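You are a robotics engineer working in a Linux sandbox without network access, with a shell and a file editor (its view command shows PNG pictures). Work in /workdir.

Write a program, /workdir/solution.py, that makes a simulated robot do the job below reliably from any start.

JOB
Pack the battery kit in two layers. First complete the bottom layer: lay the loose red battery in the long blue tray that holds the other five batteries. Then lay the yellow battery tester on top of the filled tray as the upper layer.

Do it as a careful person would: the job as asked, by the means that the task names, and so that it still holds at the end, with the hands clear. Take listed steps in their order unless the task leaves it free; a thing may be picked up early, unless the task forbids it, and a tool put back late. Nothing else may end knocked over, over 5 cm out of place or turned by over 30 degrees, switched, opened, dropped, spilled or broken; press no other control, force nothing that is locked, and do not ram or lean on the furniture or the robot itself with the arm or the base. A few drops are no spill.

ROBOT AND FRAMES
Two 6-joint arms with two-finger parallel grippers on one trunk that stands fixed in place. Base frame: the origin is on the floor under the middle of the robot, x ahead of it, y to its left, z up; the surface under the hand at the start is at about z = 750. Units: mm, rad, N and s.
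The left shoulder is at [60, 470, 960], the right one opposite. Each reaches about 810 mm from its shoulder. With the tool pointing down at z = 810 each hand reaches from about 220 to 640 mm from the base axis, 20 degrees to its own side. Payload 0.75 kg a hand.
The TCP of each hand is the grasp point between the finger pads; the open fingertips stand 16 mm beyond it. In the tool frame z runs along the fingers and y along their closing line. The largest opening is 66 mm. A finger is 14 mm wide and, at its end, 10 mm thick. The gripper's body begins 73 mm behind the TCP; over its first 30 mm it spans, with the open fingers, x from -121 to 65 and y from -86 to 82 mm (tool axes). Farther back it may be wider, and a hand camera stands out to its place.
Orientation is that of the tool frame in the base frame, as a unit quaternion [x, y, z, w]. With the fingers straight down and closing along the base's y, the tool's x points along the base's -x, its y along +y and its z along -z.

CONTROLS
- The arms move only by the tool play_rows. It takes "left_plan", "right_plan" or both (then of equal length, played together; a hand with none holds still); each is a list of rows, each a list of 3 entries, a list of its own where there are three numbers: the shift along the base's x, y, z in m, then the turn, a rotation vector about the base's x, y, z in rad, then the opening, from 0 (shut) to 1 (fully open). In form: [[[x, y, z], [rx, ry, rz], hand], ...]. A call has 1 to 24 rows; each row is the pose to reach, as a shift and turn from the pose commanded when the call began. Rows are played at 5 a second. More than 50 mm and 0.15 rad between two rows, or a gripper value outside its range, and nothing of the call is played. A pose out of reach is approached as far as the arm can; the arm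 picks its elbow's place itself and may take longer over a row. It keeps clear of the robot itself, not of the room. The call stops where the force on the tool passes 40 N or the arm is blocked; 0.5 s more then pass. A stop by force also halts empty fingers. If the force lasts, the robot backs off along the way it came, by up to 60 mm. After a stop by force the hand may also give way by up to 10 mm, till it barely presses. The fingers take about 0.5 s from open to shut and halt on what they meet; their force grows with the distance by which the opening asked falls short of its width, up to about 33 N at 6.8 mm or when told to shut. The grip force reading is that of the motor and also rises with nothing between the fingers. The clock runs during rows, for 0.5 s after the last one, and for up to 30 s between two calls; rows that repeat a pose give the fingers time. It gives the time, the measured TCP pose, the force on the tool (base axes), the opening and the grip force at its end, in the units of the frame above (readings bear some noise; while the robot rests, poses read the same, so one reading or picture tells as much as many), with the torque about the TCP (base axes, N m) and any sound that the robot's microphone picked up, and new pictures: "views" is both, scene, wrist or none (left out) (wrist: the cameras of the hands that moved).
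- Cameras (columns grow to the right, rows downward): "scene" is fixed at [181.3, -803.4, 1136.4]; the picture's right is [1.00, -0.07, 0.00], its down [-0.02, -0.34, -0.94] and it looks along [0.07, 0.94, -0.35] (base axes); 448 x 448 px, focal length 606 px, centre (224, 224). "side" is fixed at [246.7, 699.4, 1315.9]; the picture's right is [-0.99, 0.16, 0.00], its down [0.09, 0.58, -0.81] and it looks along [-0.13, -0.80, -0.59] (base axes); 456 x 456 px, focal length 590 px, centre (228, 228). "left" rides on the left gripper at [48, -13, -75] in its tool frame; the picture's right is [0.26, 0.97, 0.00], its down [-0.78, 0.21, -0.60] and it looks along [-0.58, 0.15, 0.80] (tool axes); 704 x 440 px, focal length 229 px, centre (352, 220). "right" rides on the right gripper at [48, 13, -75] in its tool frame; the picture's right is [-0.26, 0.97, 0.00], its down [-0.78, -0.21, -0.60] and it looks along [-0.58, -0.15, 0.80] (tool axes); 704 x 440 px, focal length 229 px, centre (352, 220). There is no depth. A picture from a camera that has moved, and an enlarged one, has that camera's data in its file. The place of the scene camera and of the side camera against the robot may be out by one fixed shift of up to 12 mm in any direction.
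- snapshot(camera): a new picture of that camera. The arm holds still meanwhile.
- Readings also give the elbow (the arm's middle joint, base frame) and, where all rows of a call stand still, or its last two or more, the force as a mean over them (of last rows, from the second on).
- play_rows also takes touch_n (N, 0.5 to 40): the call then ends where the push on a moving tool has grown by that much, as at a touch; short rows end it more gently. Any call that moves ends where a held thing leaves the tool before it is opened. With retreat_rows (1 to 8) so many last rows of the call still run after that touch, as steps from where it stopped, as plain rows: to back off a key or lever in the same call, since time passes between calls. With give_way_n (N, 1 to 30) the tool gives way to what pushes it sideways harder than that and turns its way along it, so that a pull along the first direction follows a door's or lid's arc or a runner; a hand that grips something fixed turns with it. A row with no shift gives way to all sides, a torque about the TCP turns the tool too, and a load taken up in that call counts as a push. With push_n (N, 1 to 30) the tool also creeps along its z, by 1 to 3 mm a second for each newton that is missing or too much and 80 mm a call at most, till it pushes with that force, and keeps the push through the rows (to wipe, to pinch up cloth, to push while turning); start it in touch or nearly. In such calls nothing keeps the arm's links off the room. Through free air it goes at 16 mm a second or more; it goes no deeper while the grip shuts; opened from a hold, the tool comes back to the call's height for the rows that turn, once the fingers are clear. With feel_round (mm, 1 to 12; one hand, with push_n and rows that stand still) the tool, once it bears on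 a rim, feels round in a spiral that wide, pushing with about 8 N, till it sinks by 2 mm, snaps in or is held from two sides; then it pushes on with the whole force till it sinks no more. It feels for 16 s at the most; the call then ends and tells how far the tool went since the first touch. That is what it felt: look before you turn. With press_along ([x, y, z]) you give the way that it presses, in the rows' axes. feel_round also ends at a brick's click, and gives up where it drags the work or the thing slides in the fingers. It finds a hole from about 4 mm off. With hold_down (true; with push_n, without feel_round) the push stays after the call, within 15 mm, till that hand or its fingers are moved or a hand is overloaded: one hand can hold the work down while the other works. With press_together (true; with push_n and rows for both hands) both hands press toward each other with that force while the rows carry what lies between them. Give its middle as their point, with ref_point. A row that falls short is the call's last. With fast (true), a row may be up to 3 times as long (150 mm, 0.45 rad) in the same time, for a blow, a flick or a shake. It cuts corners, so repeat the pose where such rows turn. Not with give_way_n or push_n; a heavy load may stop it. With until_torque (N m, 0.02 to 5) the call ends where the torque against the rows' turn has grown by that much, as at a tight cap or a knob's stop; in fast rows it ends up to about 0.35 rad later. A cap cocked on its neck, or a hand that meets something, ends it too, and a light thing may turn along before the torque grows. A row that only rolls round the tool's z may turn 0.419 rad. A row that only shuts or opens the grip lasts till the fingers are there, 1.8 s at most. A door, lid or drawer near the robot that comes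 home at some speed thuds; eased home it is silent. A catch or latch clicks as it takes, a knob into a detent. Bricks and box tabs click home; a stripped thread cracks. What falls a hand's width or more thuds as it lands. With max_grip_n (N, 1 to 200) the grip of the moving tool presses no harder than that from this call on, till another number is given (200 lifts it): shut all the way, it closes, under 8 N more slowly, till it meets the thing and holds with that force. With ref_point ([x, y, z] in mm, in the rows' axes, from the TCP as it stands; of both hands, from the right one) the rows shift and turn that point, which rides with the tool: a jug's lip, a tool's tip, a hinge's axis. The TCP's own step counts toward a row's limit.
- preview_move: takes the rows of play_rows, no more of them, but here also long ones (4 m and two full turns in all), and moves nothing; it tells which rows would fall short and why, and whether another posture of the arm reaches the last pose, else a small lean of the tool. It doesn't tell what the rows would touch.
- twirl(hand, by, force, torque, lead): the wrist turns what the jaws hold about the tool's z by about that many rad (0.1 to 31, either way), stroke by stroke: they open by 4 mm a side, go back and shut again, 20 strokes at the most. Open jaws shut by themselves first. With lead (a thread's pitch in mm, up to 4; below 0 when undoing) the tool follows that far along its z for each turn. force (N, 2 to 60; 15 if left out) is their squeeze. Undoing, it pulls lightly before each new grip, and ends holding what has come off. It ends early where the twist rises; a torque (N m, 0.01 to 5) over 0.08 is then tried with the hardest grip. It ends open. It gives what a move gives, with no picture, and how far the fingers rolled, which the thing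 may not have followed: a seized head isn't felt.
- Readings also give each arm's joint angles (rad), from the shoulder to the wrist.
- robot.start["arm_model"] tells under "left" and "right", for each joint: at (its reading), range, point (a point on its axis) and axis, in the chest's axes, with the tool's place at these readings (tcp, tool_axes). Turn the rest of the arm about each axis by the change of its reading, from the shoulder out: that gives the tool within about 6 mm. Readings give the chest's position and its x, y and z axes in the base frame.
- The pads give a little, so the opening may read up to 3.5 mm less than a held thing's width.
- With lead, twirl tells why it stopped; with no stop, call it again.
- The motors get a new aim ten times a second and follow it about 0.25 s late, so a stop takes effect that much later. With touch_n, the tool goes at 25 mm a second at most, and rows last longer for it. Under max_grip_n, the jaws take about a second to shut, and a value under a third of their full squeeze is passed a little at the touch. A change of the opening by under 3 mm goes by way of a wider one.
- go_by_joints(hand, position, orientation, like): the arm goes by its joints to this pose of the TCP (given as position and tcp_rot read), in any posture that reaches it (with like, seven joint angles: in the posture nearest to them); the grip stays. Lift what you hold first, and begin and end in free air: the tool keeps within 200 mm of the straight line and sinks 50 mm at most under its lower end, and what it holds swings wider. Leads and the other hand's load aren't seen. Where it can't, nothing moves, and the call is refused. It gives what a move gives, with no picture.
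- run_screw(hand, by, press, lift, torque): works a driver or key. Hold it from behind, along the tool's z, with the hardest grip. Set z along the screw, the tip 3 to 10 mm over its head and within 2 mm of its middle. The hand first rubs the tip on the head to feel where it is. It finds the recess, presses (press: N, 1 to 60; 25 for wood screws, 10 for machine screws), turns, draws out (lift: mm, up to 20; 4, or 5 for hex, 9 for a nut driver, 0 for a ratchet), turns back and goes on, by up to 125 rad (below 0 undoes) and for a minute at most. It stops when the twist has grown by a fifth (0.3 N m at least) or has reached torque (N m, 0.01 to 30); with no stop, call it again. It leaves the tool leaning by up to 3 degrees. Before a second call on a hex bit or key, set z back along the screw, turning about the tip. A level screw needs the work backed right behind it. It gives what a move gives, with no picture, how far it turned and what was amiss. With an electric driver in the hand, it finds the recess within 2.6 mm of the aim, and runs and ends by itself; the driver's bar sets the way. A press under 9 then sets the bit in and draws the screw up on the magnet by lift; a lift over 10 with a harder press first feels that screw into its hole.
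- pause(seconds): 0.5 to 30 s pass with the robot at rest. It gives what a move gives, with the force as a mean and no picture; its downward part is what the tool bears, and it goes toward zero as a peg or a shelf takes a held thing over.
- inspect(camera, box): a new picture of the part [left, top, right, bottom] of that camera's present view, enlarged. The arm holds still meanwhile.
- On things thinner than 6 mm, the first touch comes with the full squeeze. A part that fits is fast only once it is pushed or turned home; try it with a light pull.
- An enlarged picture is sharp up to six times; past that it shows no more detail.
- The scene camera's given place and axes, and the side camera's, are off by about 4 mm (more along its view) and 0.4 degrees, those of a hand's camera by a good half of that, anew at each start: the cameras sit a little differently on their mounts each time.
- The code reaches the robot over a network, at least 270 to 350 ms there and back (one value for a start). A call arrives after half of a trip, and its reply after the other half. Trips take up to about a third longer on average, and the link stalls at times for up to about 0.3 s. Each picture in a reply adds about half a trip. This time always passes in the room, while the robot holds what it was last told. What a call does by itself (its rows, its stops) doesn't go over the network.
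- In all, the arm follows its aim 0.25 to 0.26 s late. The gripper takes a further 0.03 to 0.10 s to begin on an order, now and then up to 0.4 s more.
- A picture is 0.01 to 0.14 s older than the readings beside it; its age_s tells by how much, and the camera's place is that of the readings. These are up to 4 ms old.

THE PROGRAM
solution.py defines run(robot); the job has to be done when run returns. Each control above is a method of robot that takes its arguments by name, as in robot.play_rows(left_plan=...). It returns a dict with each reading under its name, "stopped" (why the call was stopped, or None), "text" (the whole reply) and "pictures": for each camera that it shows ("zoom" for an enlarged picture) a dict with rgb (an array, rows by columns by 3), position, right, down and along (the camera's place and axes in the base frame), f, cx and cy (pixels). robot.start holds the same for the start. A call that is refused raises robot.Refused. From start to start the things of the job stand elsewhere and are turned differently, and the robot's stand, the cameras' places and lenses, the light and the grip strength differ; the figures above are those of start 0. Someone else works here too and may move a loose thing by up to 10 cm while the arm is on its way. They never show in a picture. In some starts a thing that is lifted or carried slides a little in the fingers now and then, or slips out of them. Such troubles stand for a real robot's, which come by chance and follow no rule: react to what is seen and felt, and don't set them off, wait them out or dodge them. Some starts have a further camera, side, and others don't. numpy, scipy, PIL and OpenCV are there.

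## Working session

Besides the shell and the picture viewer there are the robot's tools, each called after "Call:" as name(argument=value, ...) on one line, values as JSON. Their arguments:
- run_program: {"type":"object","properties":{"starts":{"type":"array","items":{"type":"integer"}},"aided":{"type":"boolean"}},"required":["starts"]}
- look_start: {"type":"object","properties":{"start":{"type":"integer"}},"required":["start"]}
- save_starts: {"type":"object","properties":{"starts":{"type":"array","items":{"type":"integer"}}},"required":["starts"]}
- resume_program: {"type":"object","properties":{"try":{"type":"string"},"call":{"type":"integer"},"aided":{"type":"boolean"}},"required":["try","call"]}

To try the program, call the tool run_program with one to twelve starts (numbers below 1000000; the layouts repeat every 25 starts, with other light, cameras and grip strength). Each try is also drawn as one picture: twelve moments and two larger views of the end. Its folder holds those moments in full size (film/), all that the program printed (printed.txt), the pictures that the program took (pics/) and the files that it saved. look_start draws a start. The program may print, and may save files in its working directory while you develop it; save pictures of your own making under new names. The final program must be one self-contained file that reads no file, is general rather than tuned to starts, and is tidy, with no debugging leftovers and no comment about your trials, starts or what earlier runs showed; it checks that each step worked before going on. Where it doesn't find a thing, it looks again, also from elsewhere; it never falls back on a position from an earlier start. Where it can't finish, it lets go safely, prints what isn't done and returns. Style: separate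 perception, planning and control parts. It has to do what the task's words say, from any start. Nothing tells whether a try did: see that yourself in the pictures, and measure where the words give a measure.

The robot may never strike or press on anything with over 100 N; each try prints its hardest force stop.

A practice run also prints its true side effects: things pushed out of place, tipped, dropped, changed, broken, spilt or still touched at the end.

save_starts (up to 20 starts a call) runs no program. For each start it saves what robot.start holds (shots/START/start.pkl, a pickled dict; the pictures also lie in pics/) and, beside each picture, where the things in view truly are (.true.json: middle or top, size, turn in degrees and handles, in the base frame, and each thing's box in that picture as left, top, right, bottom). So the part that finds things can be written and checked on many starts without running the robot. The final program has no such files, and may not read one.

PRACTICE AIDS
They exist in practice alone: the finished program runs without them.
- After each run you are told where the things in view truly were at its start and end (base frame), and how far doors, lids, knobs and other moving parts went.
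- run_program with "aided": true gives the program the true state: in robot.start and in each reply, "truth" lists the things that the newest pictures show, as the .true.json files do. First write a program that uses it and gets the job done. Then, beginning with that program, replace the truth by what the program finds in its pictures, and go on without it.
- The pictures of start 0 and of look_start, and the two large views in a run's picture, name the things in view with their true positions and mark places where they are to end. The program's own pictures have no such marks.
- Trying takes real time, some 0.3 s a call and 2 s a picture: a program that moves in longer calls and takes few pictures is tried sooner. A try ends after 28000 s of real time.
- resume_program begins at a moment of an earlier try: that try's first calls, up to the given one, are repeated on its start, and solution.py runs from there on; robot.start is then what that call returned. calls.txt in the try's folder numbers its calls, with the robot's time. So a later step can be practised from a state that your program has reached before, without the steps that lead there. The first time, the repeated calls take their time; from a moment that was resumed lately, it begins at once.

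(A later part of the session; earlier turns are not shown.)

View /workdir/pics/m_scene_0.png

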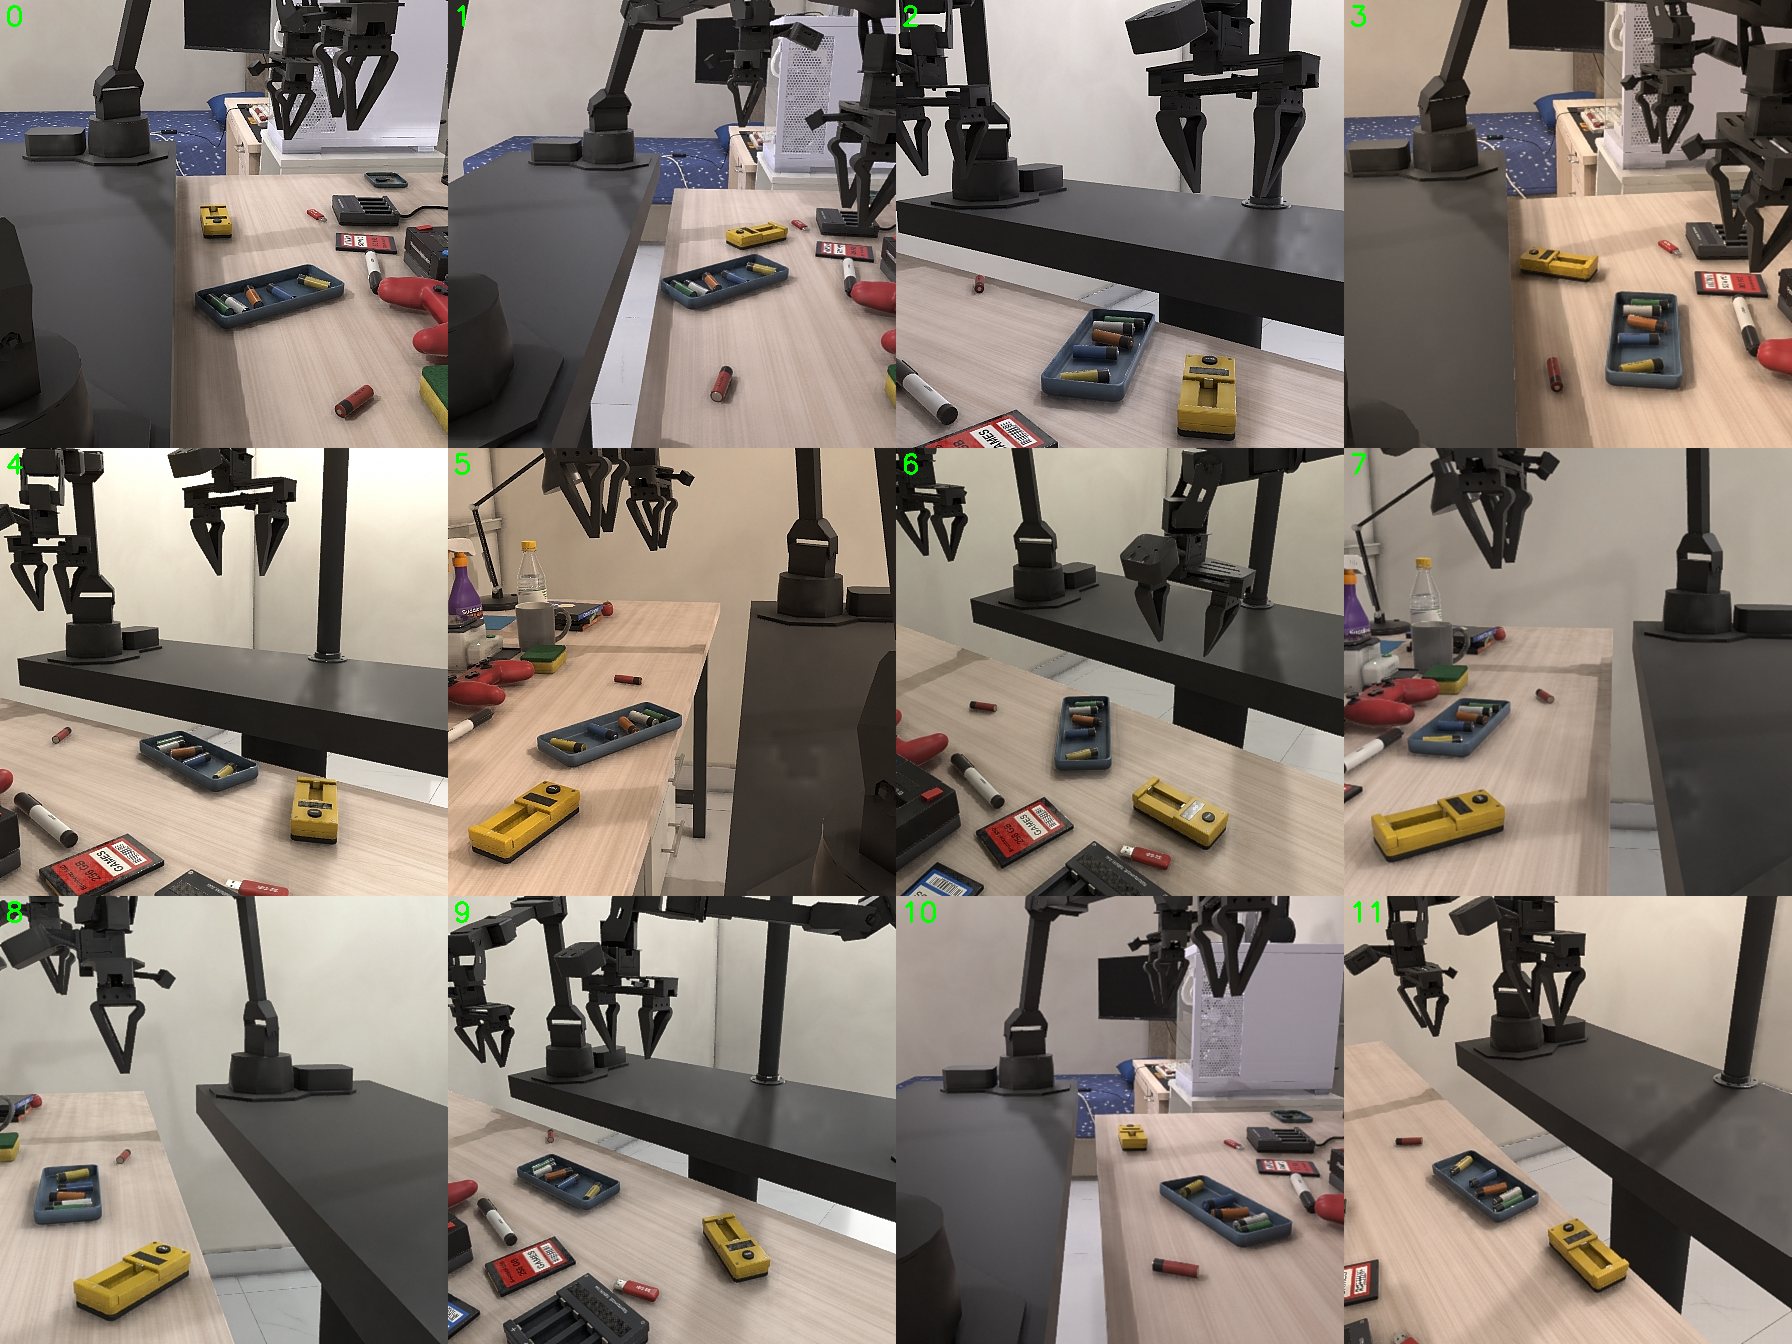

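View /workdir/pics/m_right_0.png

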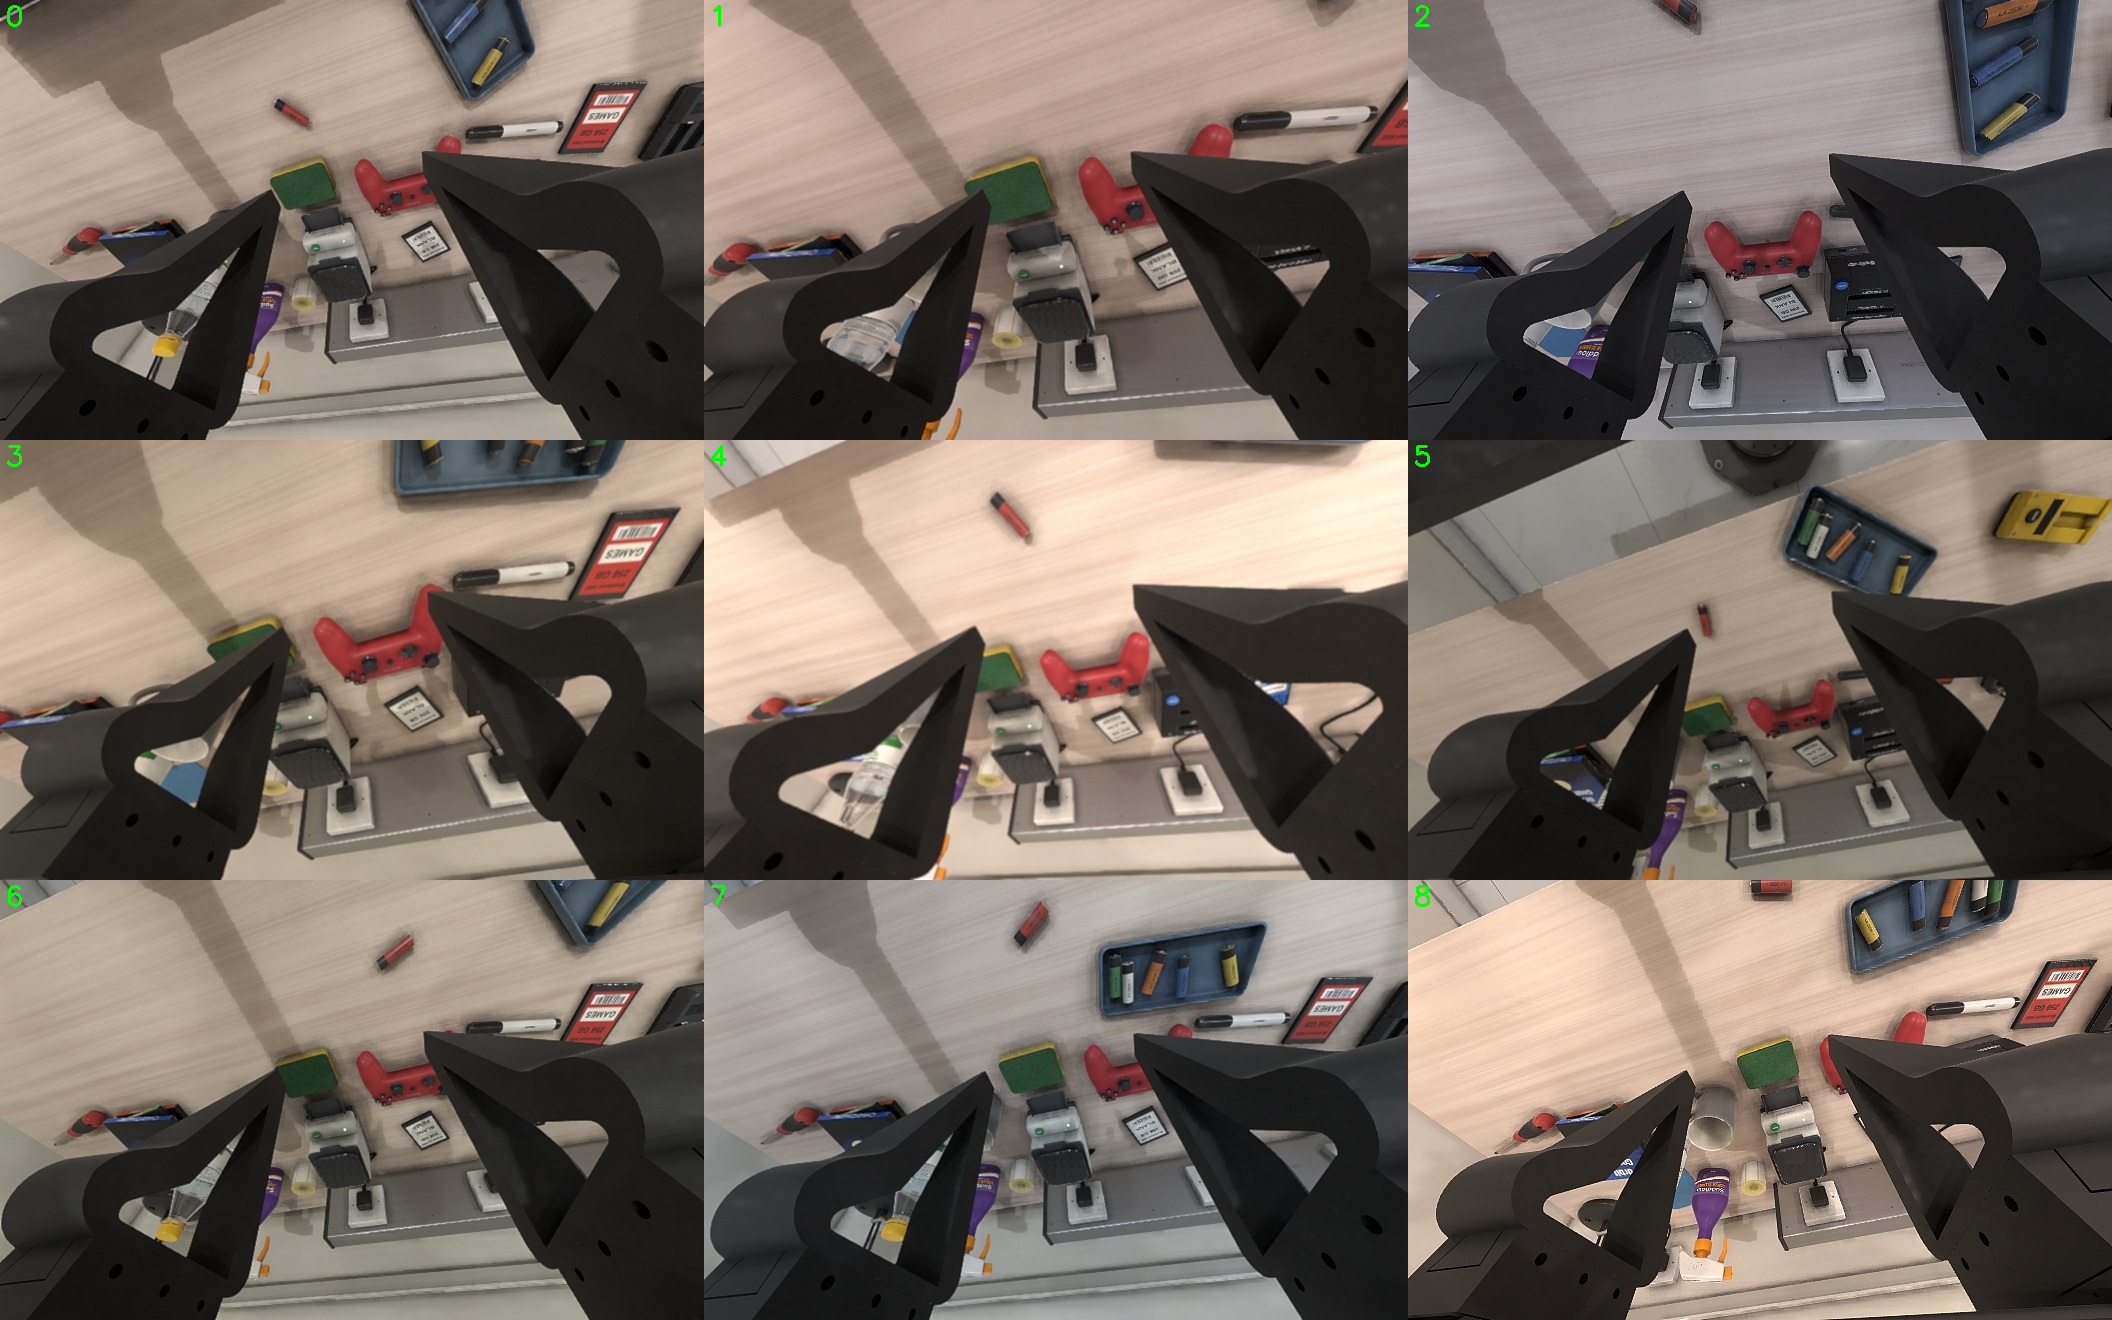

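View /workdir/pics/m_left_0.png

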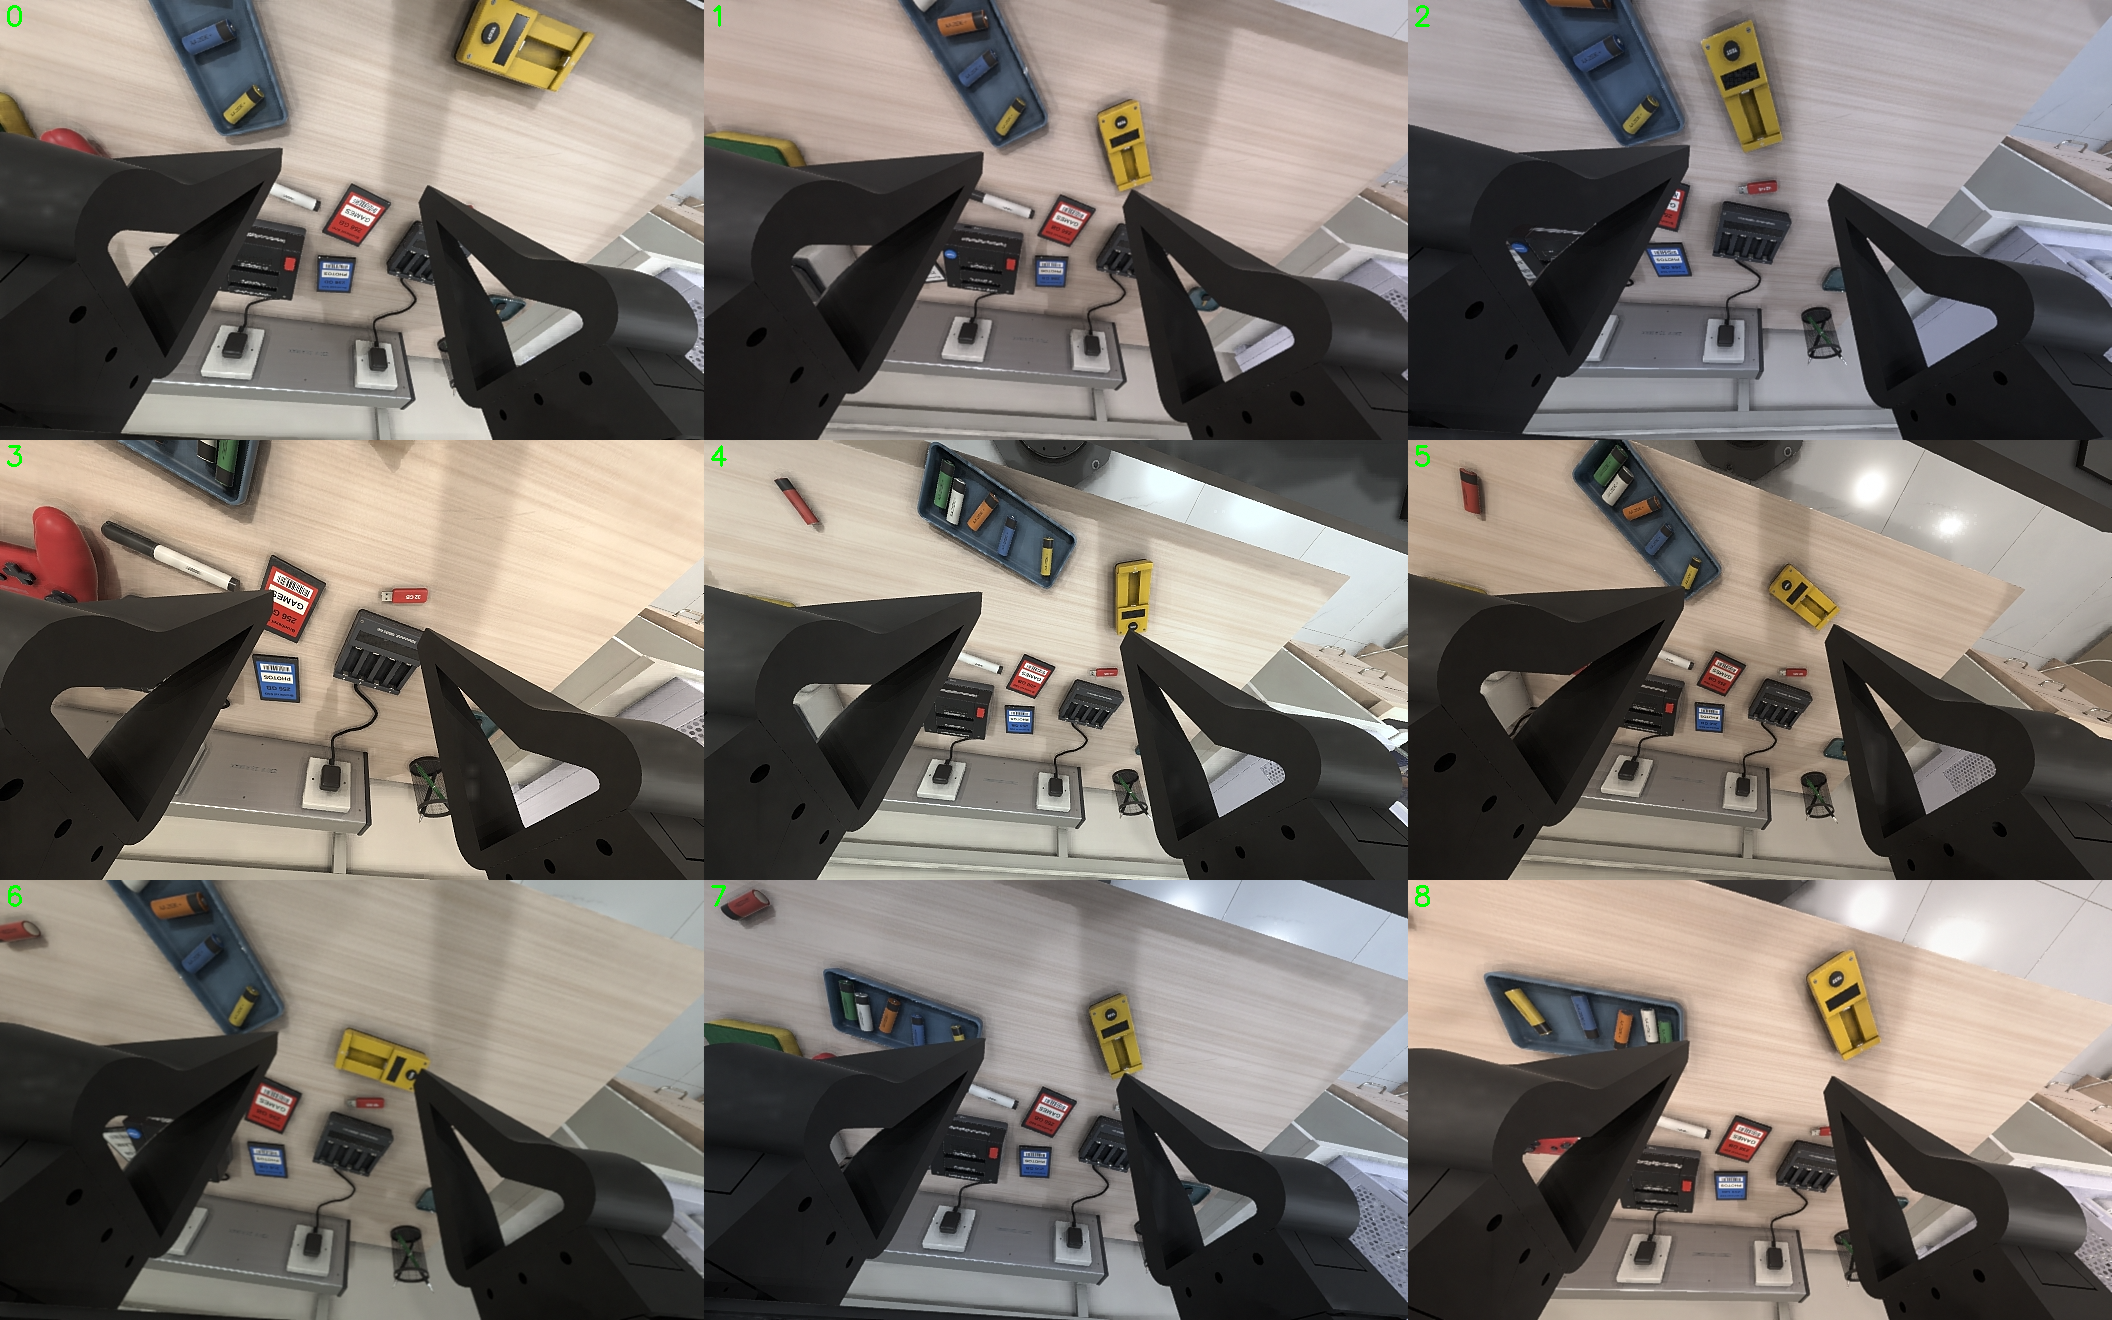

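View /workdir/pics/m_side_0.png

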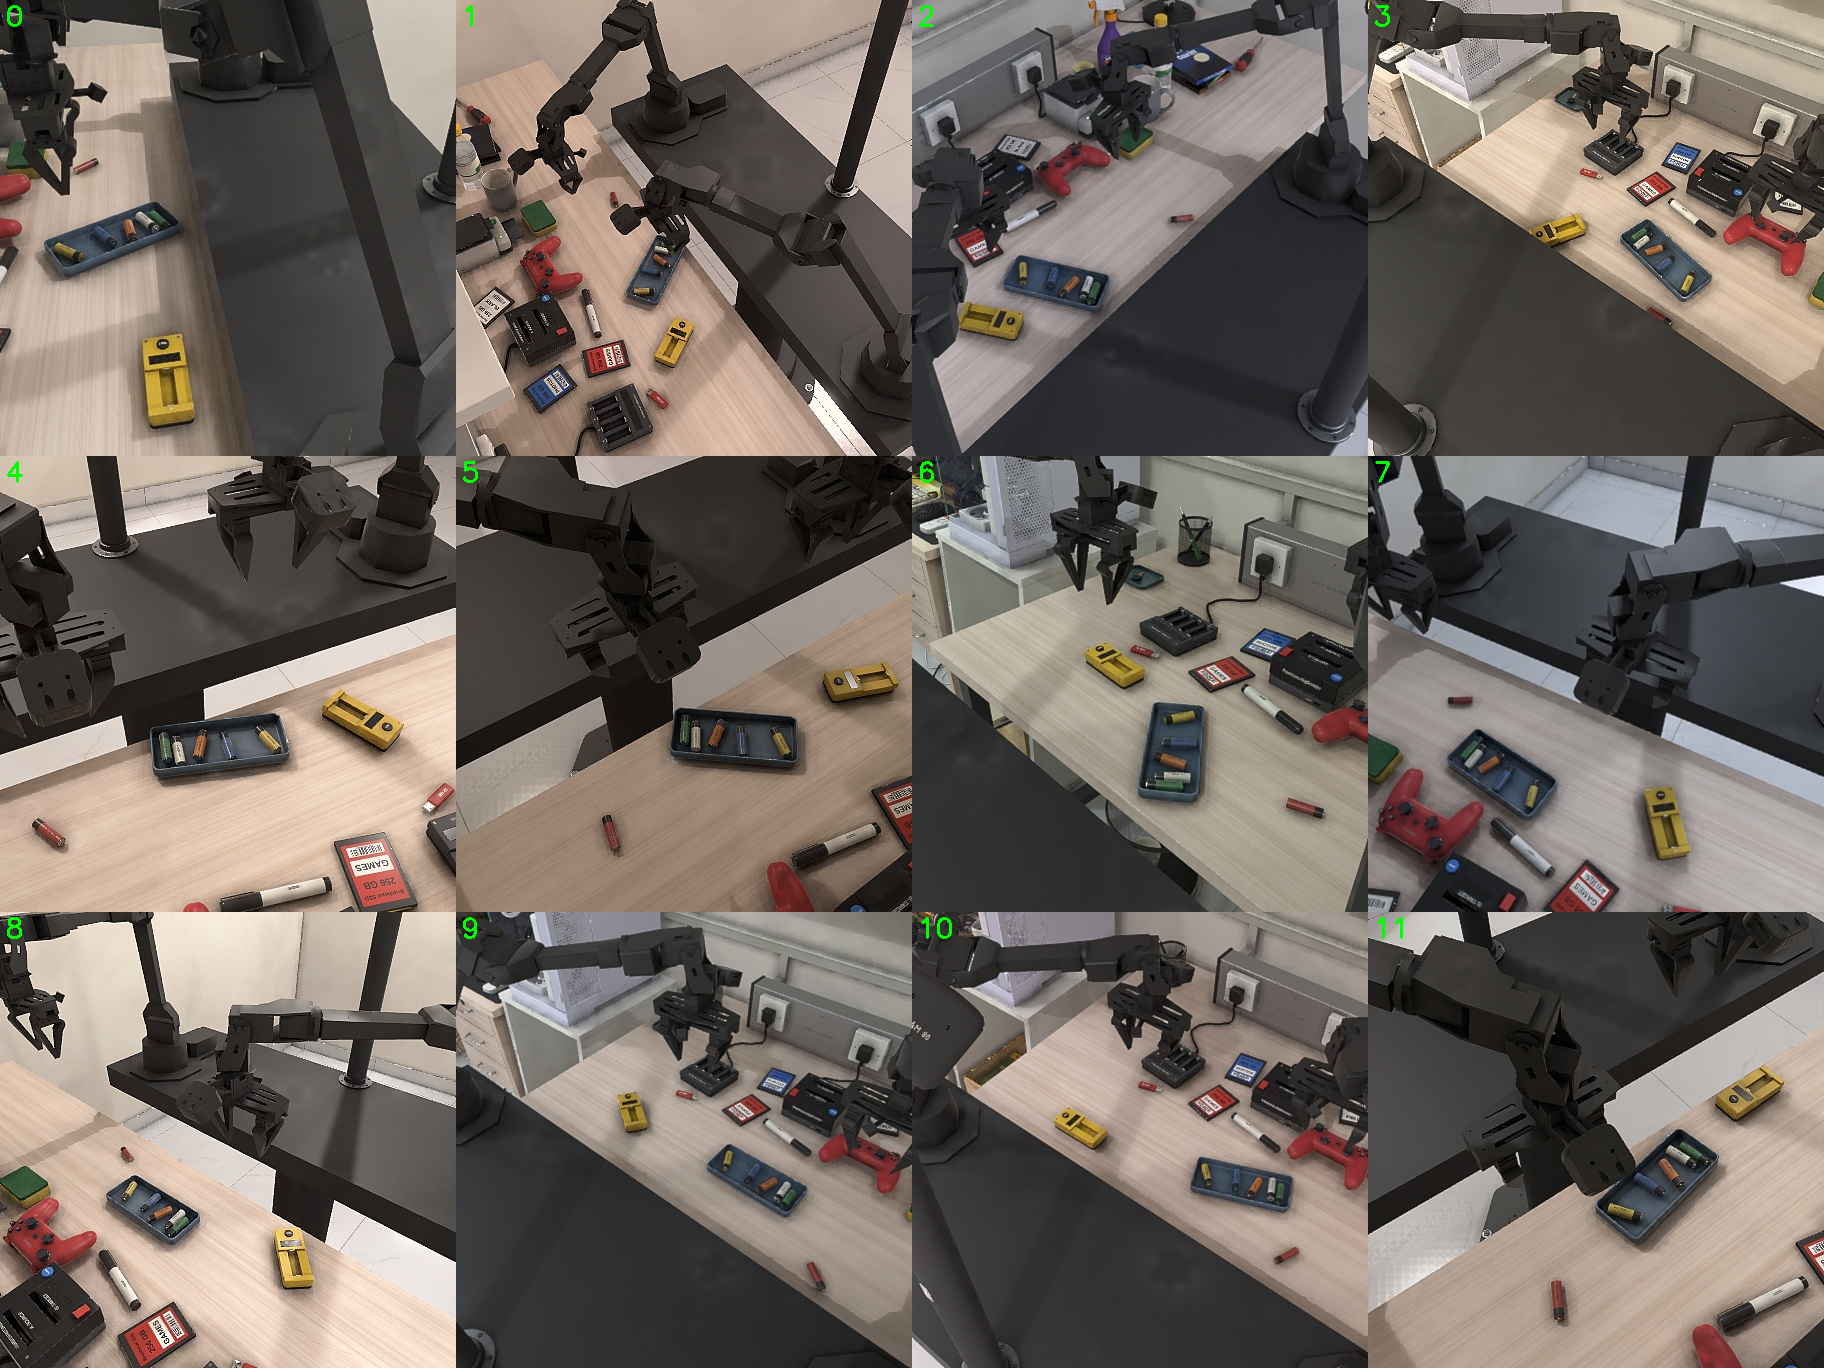

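```bash
cd /workdir; cat > camerr.py <<'E'
import pickle,json,numpy as np
from scipy.spatial.transform import Rotation as Rot
from scipy.optimize import least_squares
np.set_printoptions(precision=2,suppress=True,linewidth=150)
def corners(t):
    s=np.array(t['size'])/2;a=np.radians(t['yaw'])
    R=Rot.from_rotvec([0,0,a]).as_matrix()
    return np.array([[i,j,k] for i in(-1,1) for j in(-1,1) for k in(-1,1)])*s@R.T+t['centre']
def proj(P,p,R,c):
    q=(P-p)@R
    return np.c_[c['cx']+c['f']*q[:,0]/q[:,2],c['cy']+c['f']*q[:,1]/q[:,2]]
for s in range(20):
  st=pickle.load(open(f'shots/{s}/start.pkl','rb'))
  for cam in ('scene','left','right'):
    c=st['pictures'][cam];H,W=c['rgb'].shape[:2]
    th=[t for t in json.load(open(f'shots/{s}/pics/000_{cam}.true.json'))['things'] if 'size' in t and 'box' in t and len(t['size'])==3]
    R0=np.c_[c['right'],c['down'],c['along']]
    def res(x):
        R=Rot.from_rotvec(x[3:]).as_matrix()@R0;r=[]
        for t in th:
            uv=proj(corners(t),c['position']+x[:3],R,c)
            b=np.r_[uv.min(0),uv.max(0)];tb=np.array(t['box'])
            ok=(tb>0)&(tb<[W,H,W,H])
            r+=list((b-tb)[ok])
        return np.r_[r,x[:3]/30]
    if len(th)<3: continue
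    o=least_squares(res,np.zeros(6),loss='soft_l1')
    print(s,cam,len(th),'dp',o.x[:3],'drot',np.degrees(o.x[3:]),'rms',np.sqrt(np.mean(o.fun**2)).round(2), 'rms0',np.sqrt(np.mean(res(np.zeros(6))**2)).round(1))
E
python3 camerr.py
python3 - <<'E'
import pickle,numpy as np
from scipy.spatial.transform import Rotation as Rot
np.set_printoptions(precision=3,suppress=True,linewidth=150)
for s in range(8):
  st=pickle.load(open(f'/workdir/shots/{s}/start.pkl','rb'))
  for h in('left','right'):
    c=st['pictures'][h];R=Rot.from_quat(st[h+'_tcp_rot']).as_matrix()
    print(s,h,R.T@(c['position']-st[h+'_position']),R.T@c['along'],R.T@c['right'])
E
```

```text
0 scene 10 dp [  2.14 -11.75   1.58] drot [ 0.25 -0.58 -0.07] rms 1.79 rms0 4.9
0 left 6 dp [ 7.72 27.49 12.49] drot [-3.51  2.07  0.22] rms 15.63 rms0 19.2
0 right 6 dp [12.96  3.48  4.58] drot [ 0.88  0.93 -1.34] rms 6.3 rms0 8.0
1 scene 5 dp [  6.27 -14.21  -1.77] drot [1.14 1.7  0.41] rms 3.16 rms0 5.7
1 left 3 dp [43.69 31.71 25.6 ] drot [-5.97  7.15 -3.92] rms 1.68 rms0 11.2
2 scene 8 dp [ 3.83 -9.93 -1.55] drot [ 0.02  0.1  -0.29] rms 1.84 rms0 4.4
2 left 6 dp [14.62 10.65  4.45] drot [-0.03 -1.18 -5.84] rms 13.69 rms0 14.8
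2 right 7 dp [16.87 -2.18 26.7 ] drot [-2.05  4.39  8.05] rms 16.29 rms0 32.9
3 scene 7 dp [ -0.15 -14.35  -7.99] drot [ 0.87  0.96 -0.36] rms 16.65 rms0 19.1
3 left 4 dp [0.   0.02 0.03] drot [-1.53 -0.07 -2.36] rms 45.7 rms0 55.6
3 right 4 dp [74.32 11.25 56.54] drot [-1.47 13.54 -1.76] rms 6.49 rms0 26.9
4 scene 9 dp [ 10.86  11.84 -48.44] drot [-0.09  4.74  1.06] rms 7.72 rms0 9.0
4 left 8 dp [-17.79   3.55   3.66] drot [-0.62 -1.63 -0.47] rms 1.54 rms0 5.9
4 right 3 dp [-12.34 -54.16  10.19] drot [ 9.02 -2.85 -1.11] rms 21.32 rms0 29.2
5 scene 10 dp [-8.95  6.34 -2.59] drot [-0.3  -0.55 -0.26] rms 2.85 rms0 4.6
5 left 10 dp [-8.01  7.11  7.24] drot [-1.02 -0.02  2.01] rms 16.83 rms0 16.5
5 right 10 dp [-7.23  7.82 15.82] drot [ 2.72  2.36 -2.26] rms 8.12 rms0 19.5
6 scene 11 dp [ 9.58  4.25 16.25] drot [ 0.55 -0.32 -0.61] rms 1.88 rms0 3.3
6 left 10 dp [-4.83 -0.69  9.31] drot [-3.46  0.42 -0.69] rms 7.45 rms0 26.5
6 right 6 dp [30.09 -9.16  9.82] drot [ 1.21  4.18 -0.86] rms 15.24 rms0 16.6
7 scene 8 dp [-10.22   9.34  -2.19] drot [0.22 0.04 0.19] rms 1.41 rms0 5.6
7 left 8 dp [-10.06   5.5   11.12] drot [-1.83  1.26 -1.48] rms 5.53 rms0 19.8
7 right 7 dp [4.61 0.3  5.69] drot [ 1.19 -0.41  0.41] rms 1.24 rms0 6.7
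8 scene 9 dp [10.26  2.12 -1.16] drot [-0.15  2.69  0.28] rms 3.29 rms0 3.9
8 left 10 dp [-2.82  7.84  6.34] drot [ 0.91  1.15 -2.17] rms 7.03 rms0 9.6
8 right 10 dp [13.93 -1.45 21.18] drot [ 2.42  3.74 -1.81] rms 6.95 rms0 22.6
9 scene 9 dp [ 28.53   1.03 -42.44] drot [-0.31  4.67  0.  ] rms 5.83 rms0 6.1
9 left 8 dp [-24.15   0.23  -4.38] drot [-3.28 -4.77  2.4 ] rms 8.92 rms0 16.4
9 right 7 dp [-6.62  6.23 26.65] drot [-1.2   1.37 -0.3 ] rms 6.57 rms0 17.4
10 scene 11 dp [-1.43  6.05  2.12] drot [ 0.07  0.13 -0.05] rms 9.4 rms0 9.2
10 left 10 dp [1.57 5.99 0.22] drot [ 0.36 -0.5   2.06] rms 9.69 rms0 15.5
10 right 10 dp [-27.94  20.42  -0.29] drot [-3.36 -7.12 -0.28] rms 6.24 rms0 13.6
11 scene 9 dp [ 51.81   4.74 -38.53] drot [-0.84  6.38 -0.35] rms 4.94 rms0 6.8
11 left 10 dp [-5.52  2.37 -5.47] drot [ 0.08 -2.48 -1.56] rms 7.06 rms0 8.4
11 right 8 dp [ 4.14 -7.26  7.69] drot [ 0.27  1.78 -1.12] rms 4.02 rms0 5.3
12 scene 8 dp [32.89 -1.75 -3.88] drot [ 0.55  3.15 -1.17] rms 0.98 rms0 4.4
12 left 9 dp [-20.32  -2.43   7.99] drot [-1.99 -2.05 -3.36] rms 4.14 rms0 18.0
12 right 4 dp [ -23.97 -146.26 -108.21] drot [34.34 -6.7   0.45] rms 12.8 rms0 47.3
13 scene 10 dp [-9.37  9.76 -2.29] drot [-0.53 -0.68  0.23] rms 1.13 rms0 2.3
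13 left 9 dp [ 8.91 -3.16  5.45] drot [ 3.18 -0.32 -0.54] rms 6.21 rms0 17.0
13 right 4 dp [157.73 -85.68 -25.11] drot [13.61 21.81 -1.08] rms 16.88 rms0 45.6
14 scene 10 dp [-0.01  4.95 -0.66] drot [-0.11  1.41 -0.27] rms 1.88 rms0 6.3
14 left 9 dp [-7.36 -0.4   0.46] drot [-0.84 -0.66  0.54] rms 10.48 rms0 12.0
14 right 9 dp [-4.28 -2.06  6.76] drot [ 0.07 -0.27 -2.22] rms 15.37 rms0 15.5
15 scene 9 dp [ 8.89 -1.56 -6.3 ] drot [0.33 1.75 0.15] rms 1.09 rms0 1.7
15 left 7 dp [79.04 33.58 38.24] drot [-2.84 11.51 -3.7 ] rms 31.31 rms0 45.4
15 right 9 dp [ 74.52 -25.03   2.02] drot [ 4.45 13.08  2.36] rms 20.84 rms0 25.9
16 scene 12 dp [ 0.54 -3.28  0.23] drot [0.28 0.59 0.1 ] rms 2.18 rms0 2.7
16 left 11 dp [7.59 6.07 4.46] drot [-0.05  1.18 -1.74] rms 13.95 rms0 14.2
16 right 10 dp [ 6.5  6.6 11.4] drot [0.74 0.42 0.06] rms 10.3 rms0 14.2
17 scene 12 dp [-10.64  -7.97   5.14] drot [-0.37 -0.33  0.14] rms 1.92 rms0 4.9
17 left 10 dp [ 3.71 -3.91  9.56] drot [-6.46  1.33  5.83] rms 11.51 rms0 32.5
17 right 11 dp [2.13 2.27 3.42] drot [-1.25 -0.2  -2.71] rms 16.94 rms0 21.4
18 scene 8 dp [  5.65 -13.19   1.19] drot [-0.09  0.18  0.27] rms 14.03 rms0 15.9
18 left 7 dp [56.87 22.86  2.14] drot [-2.47 12.13  0.05] rms 16.31 rms0 19.9
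18 right 6 dp [ 91.81 137.79   4.79] drot [-24.78  18.87  -0.36] rms 11.27 rms0 21.3
19 scene 4 dp [-11.18 -22.08  41.21] drot [-1.21 -0.66 -0.35] rms 6.05 rms0 7.6
19 left 4 dp [-61.43 -28.21   2.88] drot [ 7.7  -9.63 -4.07] rms 18.12 rms0 22.5
0 left [ 47.077 -13.338 -75.462] [-0.575  0.154  0.803] [ 0.257  0.966 -0.002]
0 right [ 48.254  12.248 -75.196] [-0.577 -0.153  0.802] [-0.256  0.967  0.001]
1 left [ 48.175 -12.595 -74.973] [-0.576  0.152  0.803] [ 0.255  0.967 -0.001]
1 right [ 47.579  13.24  -75.602] [-0.575 -0.154  0.803] [-0.258  0.966  0.001]
2 left [ 47.874 -13.693 -75.131] [-0.576  0.155  0.802] [ 0.257  0.966 -0.002]
2 right [ 48.285  12.807 -75.522] [-0.577 -0.151  0.803] [-0.254  0.967 -0.001]
3 left [ 48.349 -13.141 -75.095] [-0.579  0.154  0.801] [ 0.256  0.967 -0.001]
3 right [ 47.877  13.142 -75.299] [-0.579 -0.152  0.801] [-0.257  0.966 -0.003]
4 left [ 46.726 -12.341 -75.148] [-0.577  0.153  0.802] [0.257 0.967 0.   ]
4 right [ 47.754  12.094 -75.614] [-0.576 -0.152  0.803] [-0.255  0.967  0.001]
5 left [ 48.603 -12.246 -75.24 ] [-0.578  0.152  0.802] [0.255 0.967 0.   ]
5 right [ 47.276  13.04  -75.258] [-0.577 -0.154  0.802] [-0.257  0.966  0.001]
6 left [ 47.203 -12.197 -75.225] [-0.577  0.154  0.802] [ 0.257  0.966 -0.001]
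6 right [ 47.004  12.247 -75.401] [-0.577 -0.15   0.803] [-0.254  0.967 -0.002]
7 left [ 47.878 -11.942 -75.142] [-0.577  0.153  0.802] [0.256 0.967 0.   ]
7 right [ 46.905  12.495 -75.53 ] [-0.576 -0.152  0.803] [-0.256  0.967 -0.   ]
```

```bash
cd /workdir; python3 - <<'E'
import json,glob,numpy as np
allt={}
for s in range(20):
    th={}
    for f in glob.glob(f'shots/{s}/pics/*.true.json'):
        for t in json.load(open(f))['things']:
            if 'centre' in t and 'size' in t: th[(t['name'],tuple(t['centre']))]=t
    pen=[t for k,t in th.items() if k[0]=='marker pen']
    print(s,[(k[0][:12],k[1][:2],t['foot_top_z'][1]) for k,t in th.items() if 'battery' not in k[0] or 'charger' in k[0]])
E
```

```text
0 [('marker pen', (475.0, 10.0), 768.0), ('solid state ', (500.0, 135.0), 757.0)]
1 [('red game con', (557.0, -205.0), 804.0)]
2 [('usb stick', (498.0, 230.0), 759.0), ('red game con', (557.0, -205.0), 804.0), ('marker pen', (525.0, -40.0), 768.0)]
3 [('red game con', (507.0, -255.0), 804.0), ('usb stick', (448.0, 180.0), 759.0), ('solid state ', (500.0, 35.0), 757.0)]
4 [('red game con', (557.0, -205.0), 804.0)]
5 [('red game con', (607.0, -155.0), 804.0), ('marker pen', (575.0, 10.0), 768.0)]
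6 [('usb stick', (548.0, 180.0), 759.0), ('solid state ', (600.0, 35.0), 757.0), ('battery char', (640.0, 180.0), 777.0)]
7 []
8 [('marker pen', (575.0, -40.0), 768.0), ('solid state ', (600.0, 85.0), 757.0), ('mug', (610.0, -505.0), 845.0), ('usb stick', (548.0, 230.0), 759.0)]
9 [('red game con', (557.0, -255.0), 804.0)]
10 [('usb stick', (498.0, 230.0), 759.0), ('red game con', (557.0, -205.0), 804.0), ('solid state ', (550.0, 85.0), 757.0)]
11 [('red game con', (607.0, -205.0), 804.0), ('marker pen', (575.0, -40.0), 768.0)]
12 [('red game con', (607.0, -255.0), 804.0)]
13 [('usb stick', (548.0, 230.0), 759.0), ('solid state ', (600.0, 85.0), 757.0), ('marker pen', (575.0, -40.0), 768.0)]
14 [('red game con', (557.0, -205.0), 804.0), ('marker pen', (525.0, -40.0), 768.0)]
15 [('usb stick', (498.0, 230.0), 759.0), ('solid state ', (550.0, 85.0), 757.0), ('marker pen', (525.0, -40.0), 768.0), ('battery char', (590.0, 230.0), 777.0)]
16 [('solid state ', (550.0, 135.0), 757.0), ('marker pen', (525.0, 10.0), 768.0), ('usb stick', (498.0, 280.0), 759.0), ('battery char', (590.0, 280.0), 777.0)]
17 [('usb stick', (498.0, 230.0), 759.0), ('solid state ', (550.0, 85.0), 757.0), ('battery char', (590.0, 230.0), 777.0), ('marker pen', (525.0, -40.0), 768.0)]
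18 [('red game con', (507.0, -205.0), 804.0)]
19 [('red game con', (507.0, -205.0), 804.0)]
```

```bash
cd /workdir; cat > solution.py <<'E'
import numpy as np, pickle
from scipy.spatial.transform import Rotation as Rot
np.set_printoptions(precision=1,suppress=True,linewidth=170)
DOWN=Rot.from_quat([0,1,0,0])
def ori(psi): return Rot.from_rotvec([0,0,psi])*DOWN
class Arm:
    def __init__(s,robot,h):
        s.r=robot;s.h=h;s.last=robot.start;s.g=1.0
        s.cp=np.array(s.last[h+'_position']);s.cR=Rot.from_quat(s.last[h+'_tcp_rot'])
    @property
    def p(s): return np.array(s.last[s.h+'_position'])
    @property
    def R(s): return Rot.from_quat(s.last[s.h+'_tcp_rot'])
    def cmd(s,p,R=None,g=None,step=40,hold=0,tag='',**k):
        R=R or s.cR
        if g is not None: s.g=g
        d=np.array(p)-s.cp;w=(R*s.cR.inv()).as_rotvec()
        n=int(max(1,np.ceil(np.linalg.norm(d)/step),np.ceil(np.linalg.norm(w)/0.14)))
        rows=[[list(d*min(i,n)/n/1000),list(w*min(i,n)/n),s.g] for i in range(1,n+1+hold)]
        s.last=s.r.play_rows(**{s.h+'_plan':rows},**k)
        s.cp=np.array(p,float);s.cR=R
        print(tag,s.h,'t',s.last['time_s'],'cmd',s.cp,'err',s.p-s.cp,'rot',np.degrees((s.R*R.inv()).as_rotvec()),'F',s.last[s.h+'_ft_force'],'w',s.last[s.h+'_grip_width'],s.last['stopped'])
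        return s.last
def run(robot):
    log=[]
    T=robot.start['truth']
    print(type(T), T if len(str(T))<300 else str(T)[:300])
    if isinstance(T,dict): T=T['things']
    bat=[t for t in T if t['name']=='rechargeable battery' and t['centre'][2]<759][0]
    tes=[t for t in T if t['name']=='battery tester'][0]
    tray=[t for t in T if t['name']=='battery tray' and 'centre' in t][0]
    def wrap(a): return (a+np.pi/2)%np.pi-np.pi/2
    def shot(h,tag,zoom=None):
        r=robot.snapshot(camera=h);log.append((tag,r))
        if zoom:
            r=robot.inspect(camera=h,box=zoom);log.append((tag+'z',r))
    R=Arm(robot,'right');L=Arm(robot,'left')
    psi=wrap(np.radians(bat['yaw']-90));c=np.array(bat['centre'])
    for z in(950,880,830,800):
        R.cmd([c[0],c[1],z],ori(psi));shot('right',f'bat{z}',[252,60,452,260] if z<850 else None)
    print(R.last['text'])
    p0=R.cp.copy()
    for ax in range(3):
        for k in (2,4,6,8,10,8,6,4,2,0):
            p=p0.copy();p[ax]+=k;R.cmd(p)
    r=robot.pause(seconds=2);print(r['right_position'],R.p)
    R.cmd([c[0],c[1],900])
    psi=wrap(np.radians(tray['yaw']-90));c=np.array(tray['centre'])
    L.cmd([300,300,980])
    for z in(950,880,830):
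        R.cmd([c[0],c[1],z],ori(psi));shot('right',f'tray{z}',[202,0,502,300])
    R.cmd([300,-300,980],ori(0))
    psi=wrap(np.radians(tes['yaw']-90));c=np.array(tes['centre'])
    for z in(950,880,830):
        L.cmd([c[0],c[1],z],ori(psi));shot('left',f'tes{z}',[202,0,502,300])
    b=tes['box']
    pickle.dump(log,open('log.pkl','wb'))
E
```

```text
(no output)
```

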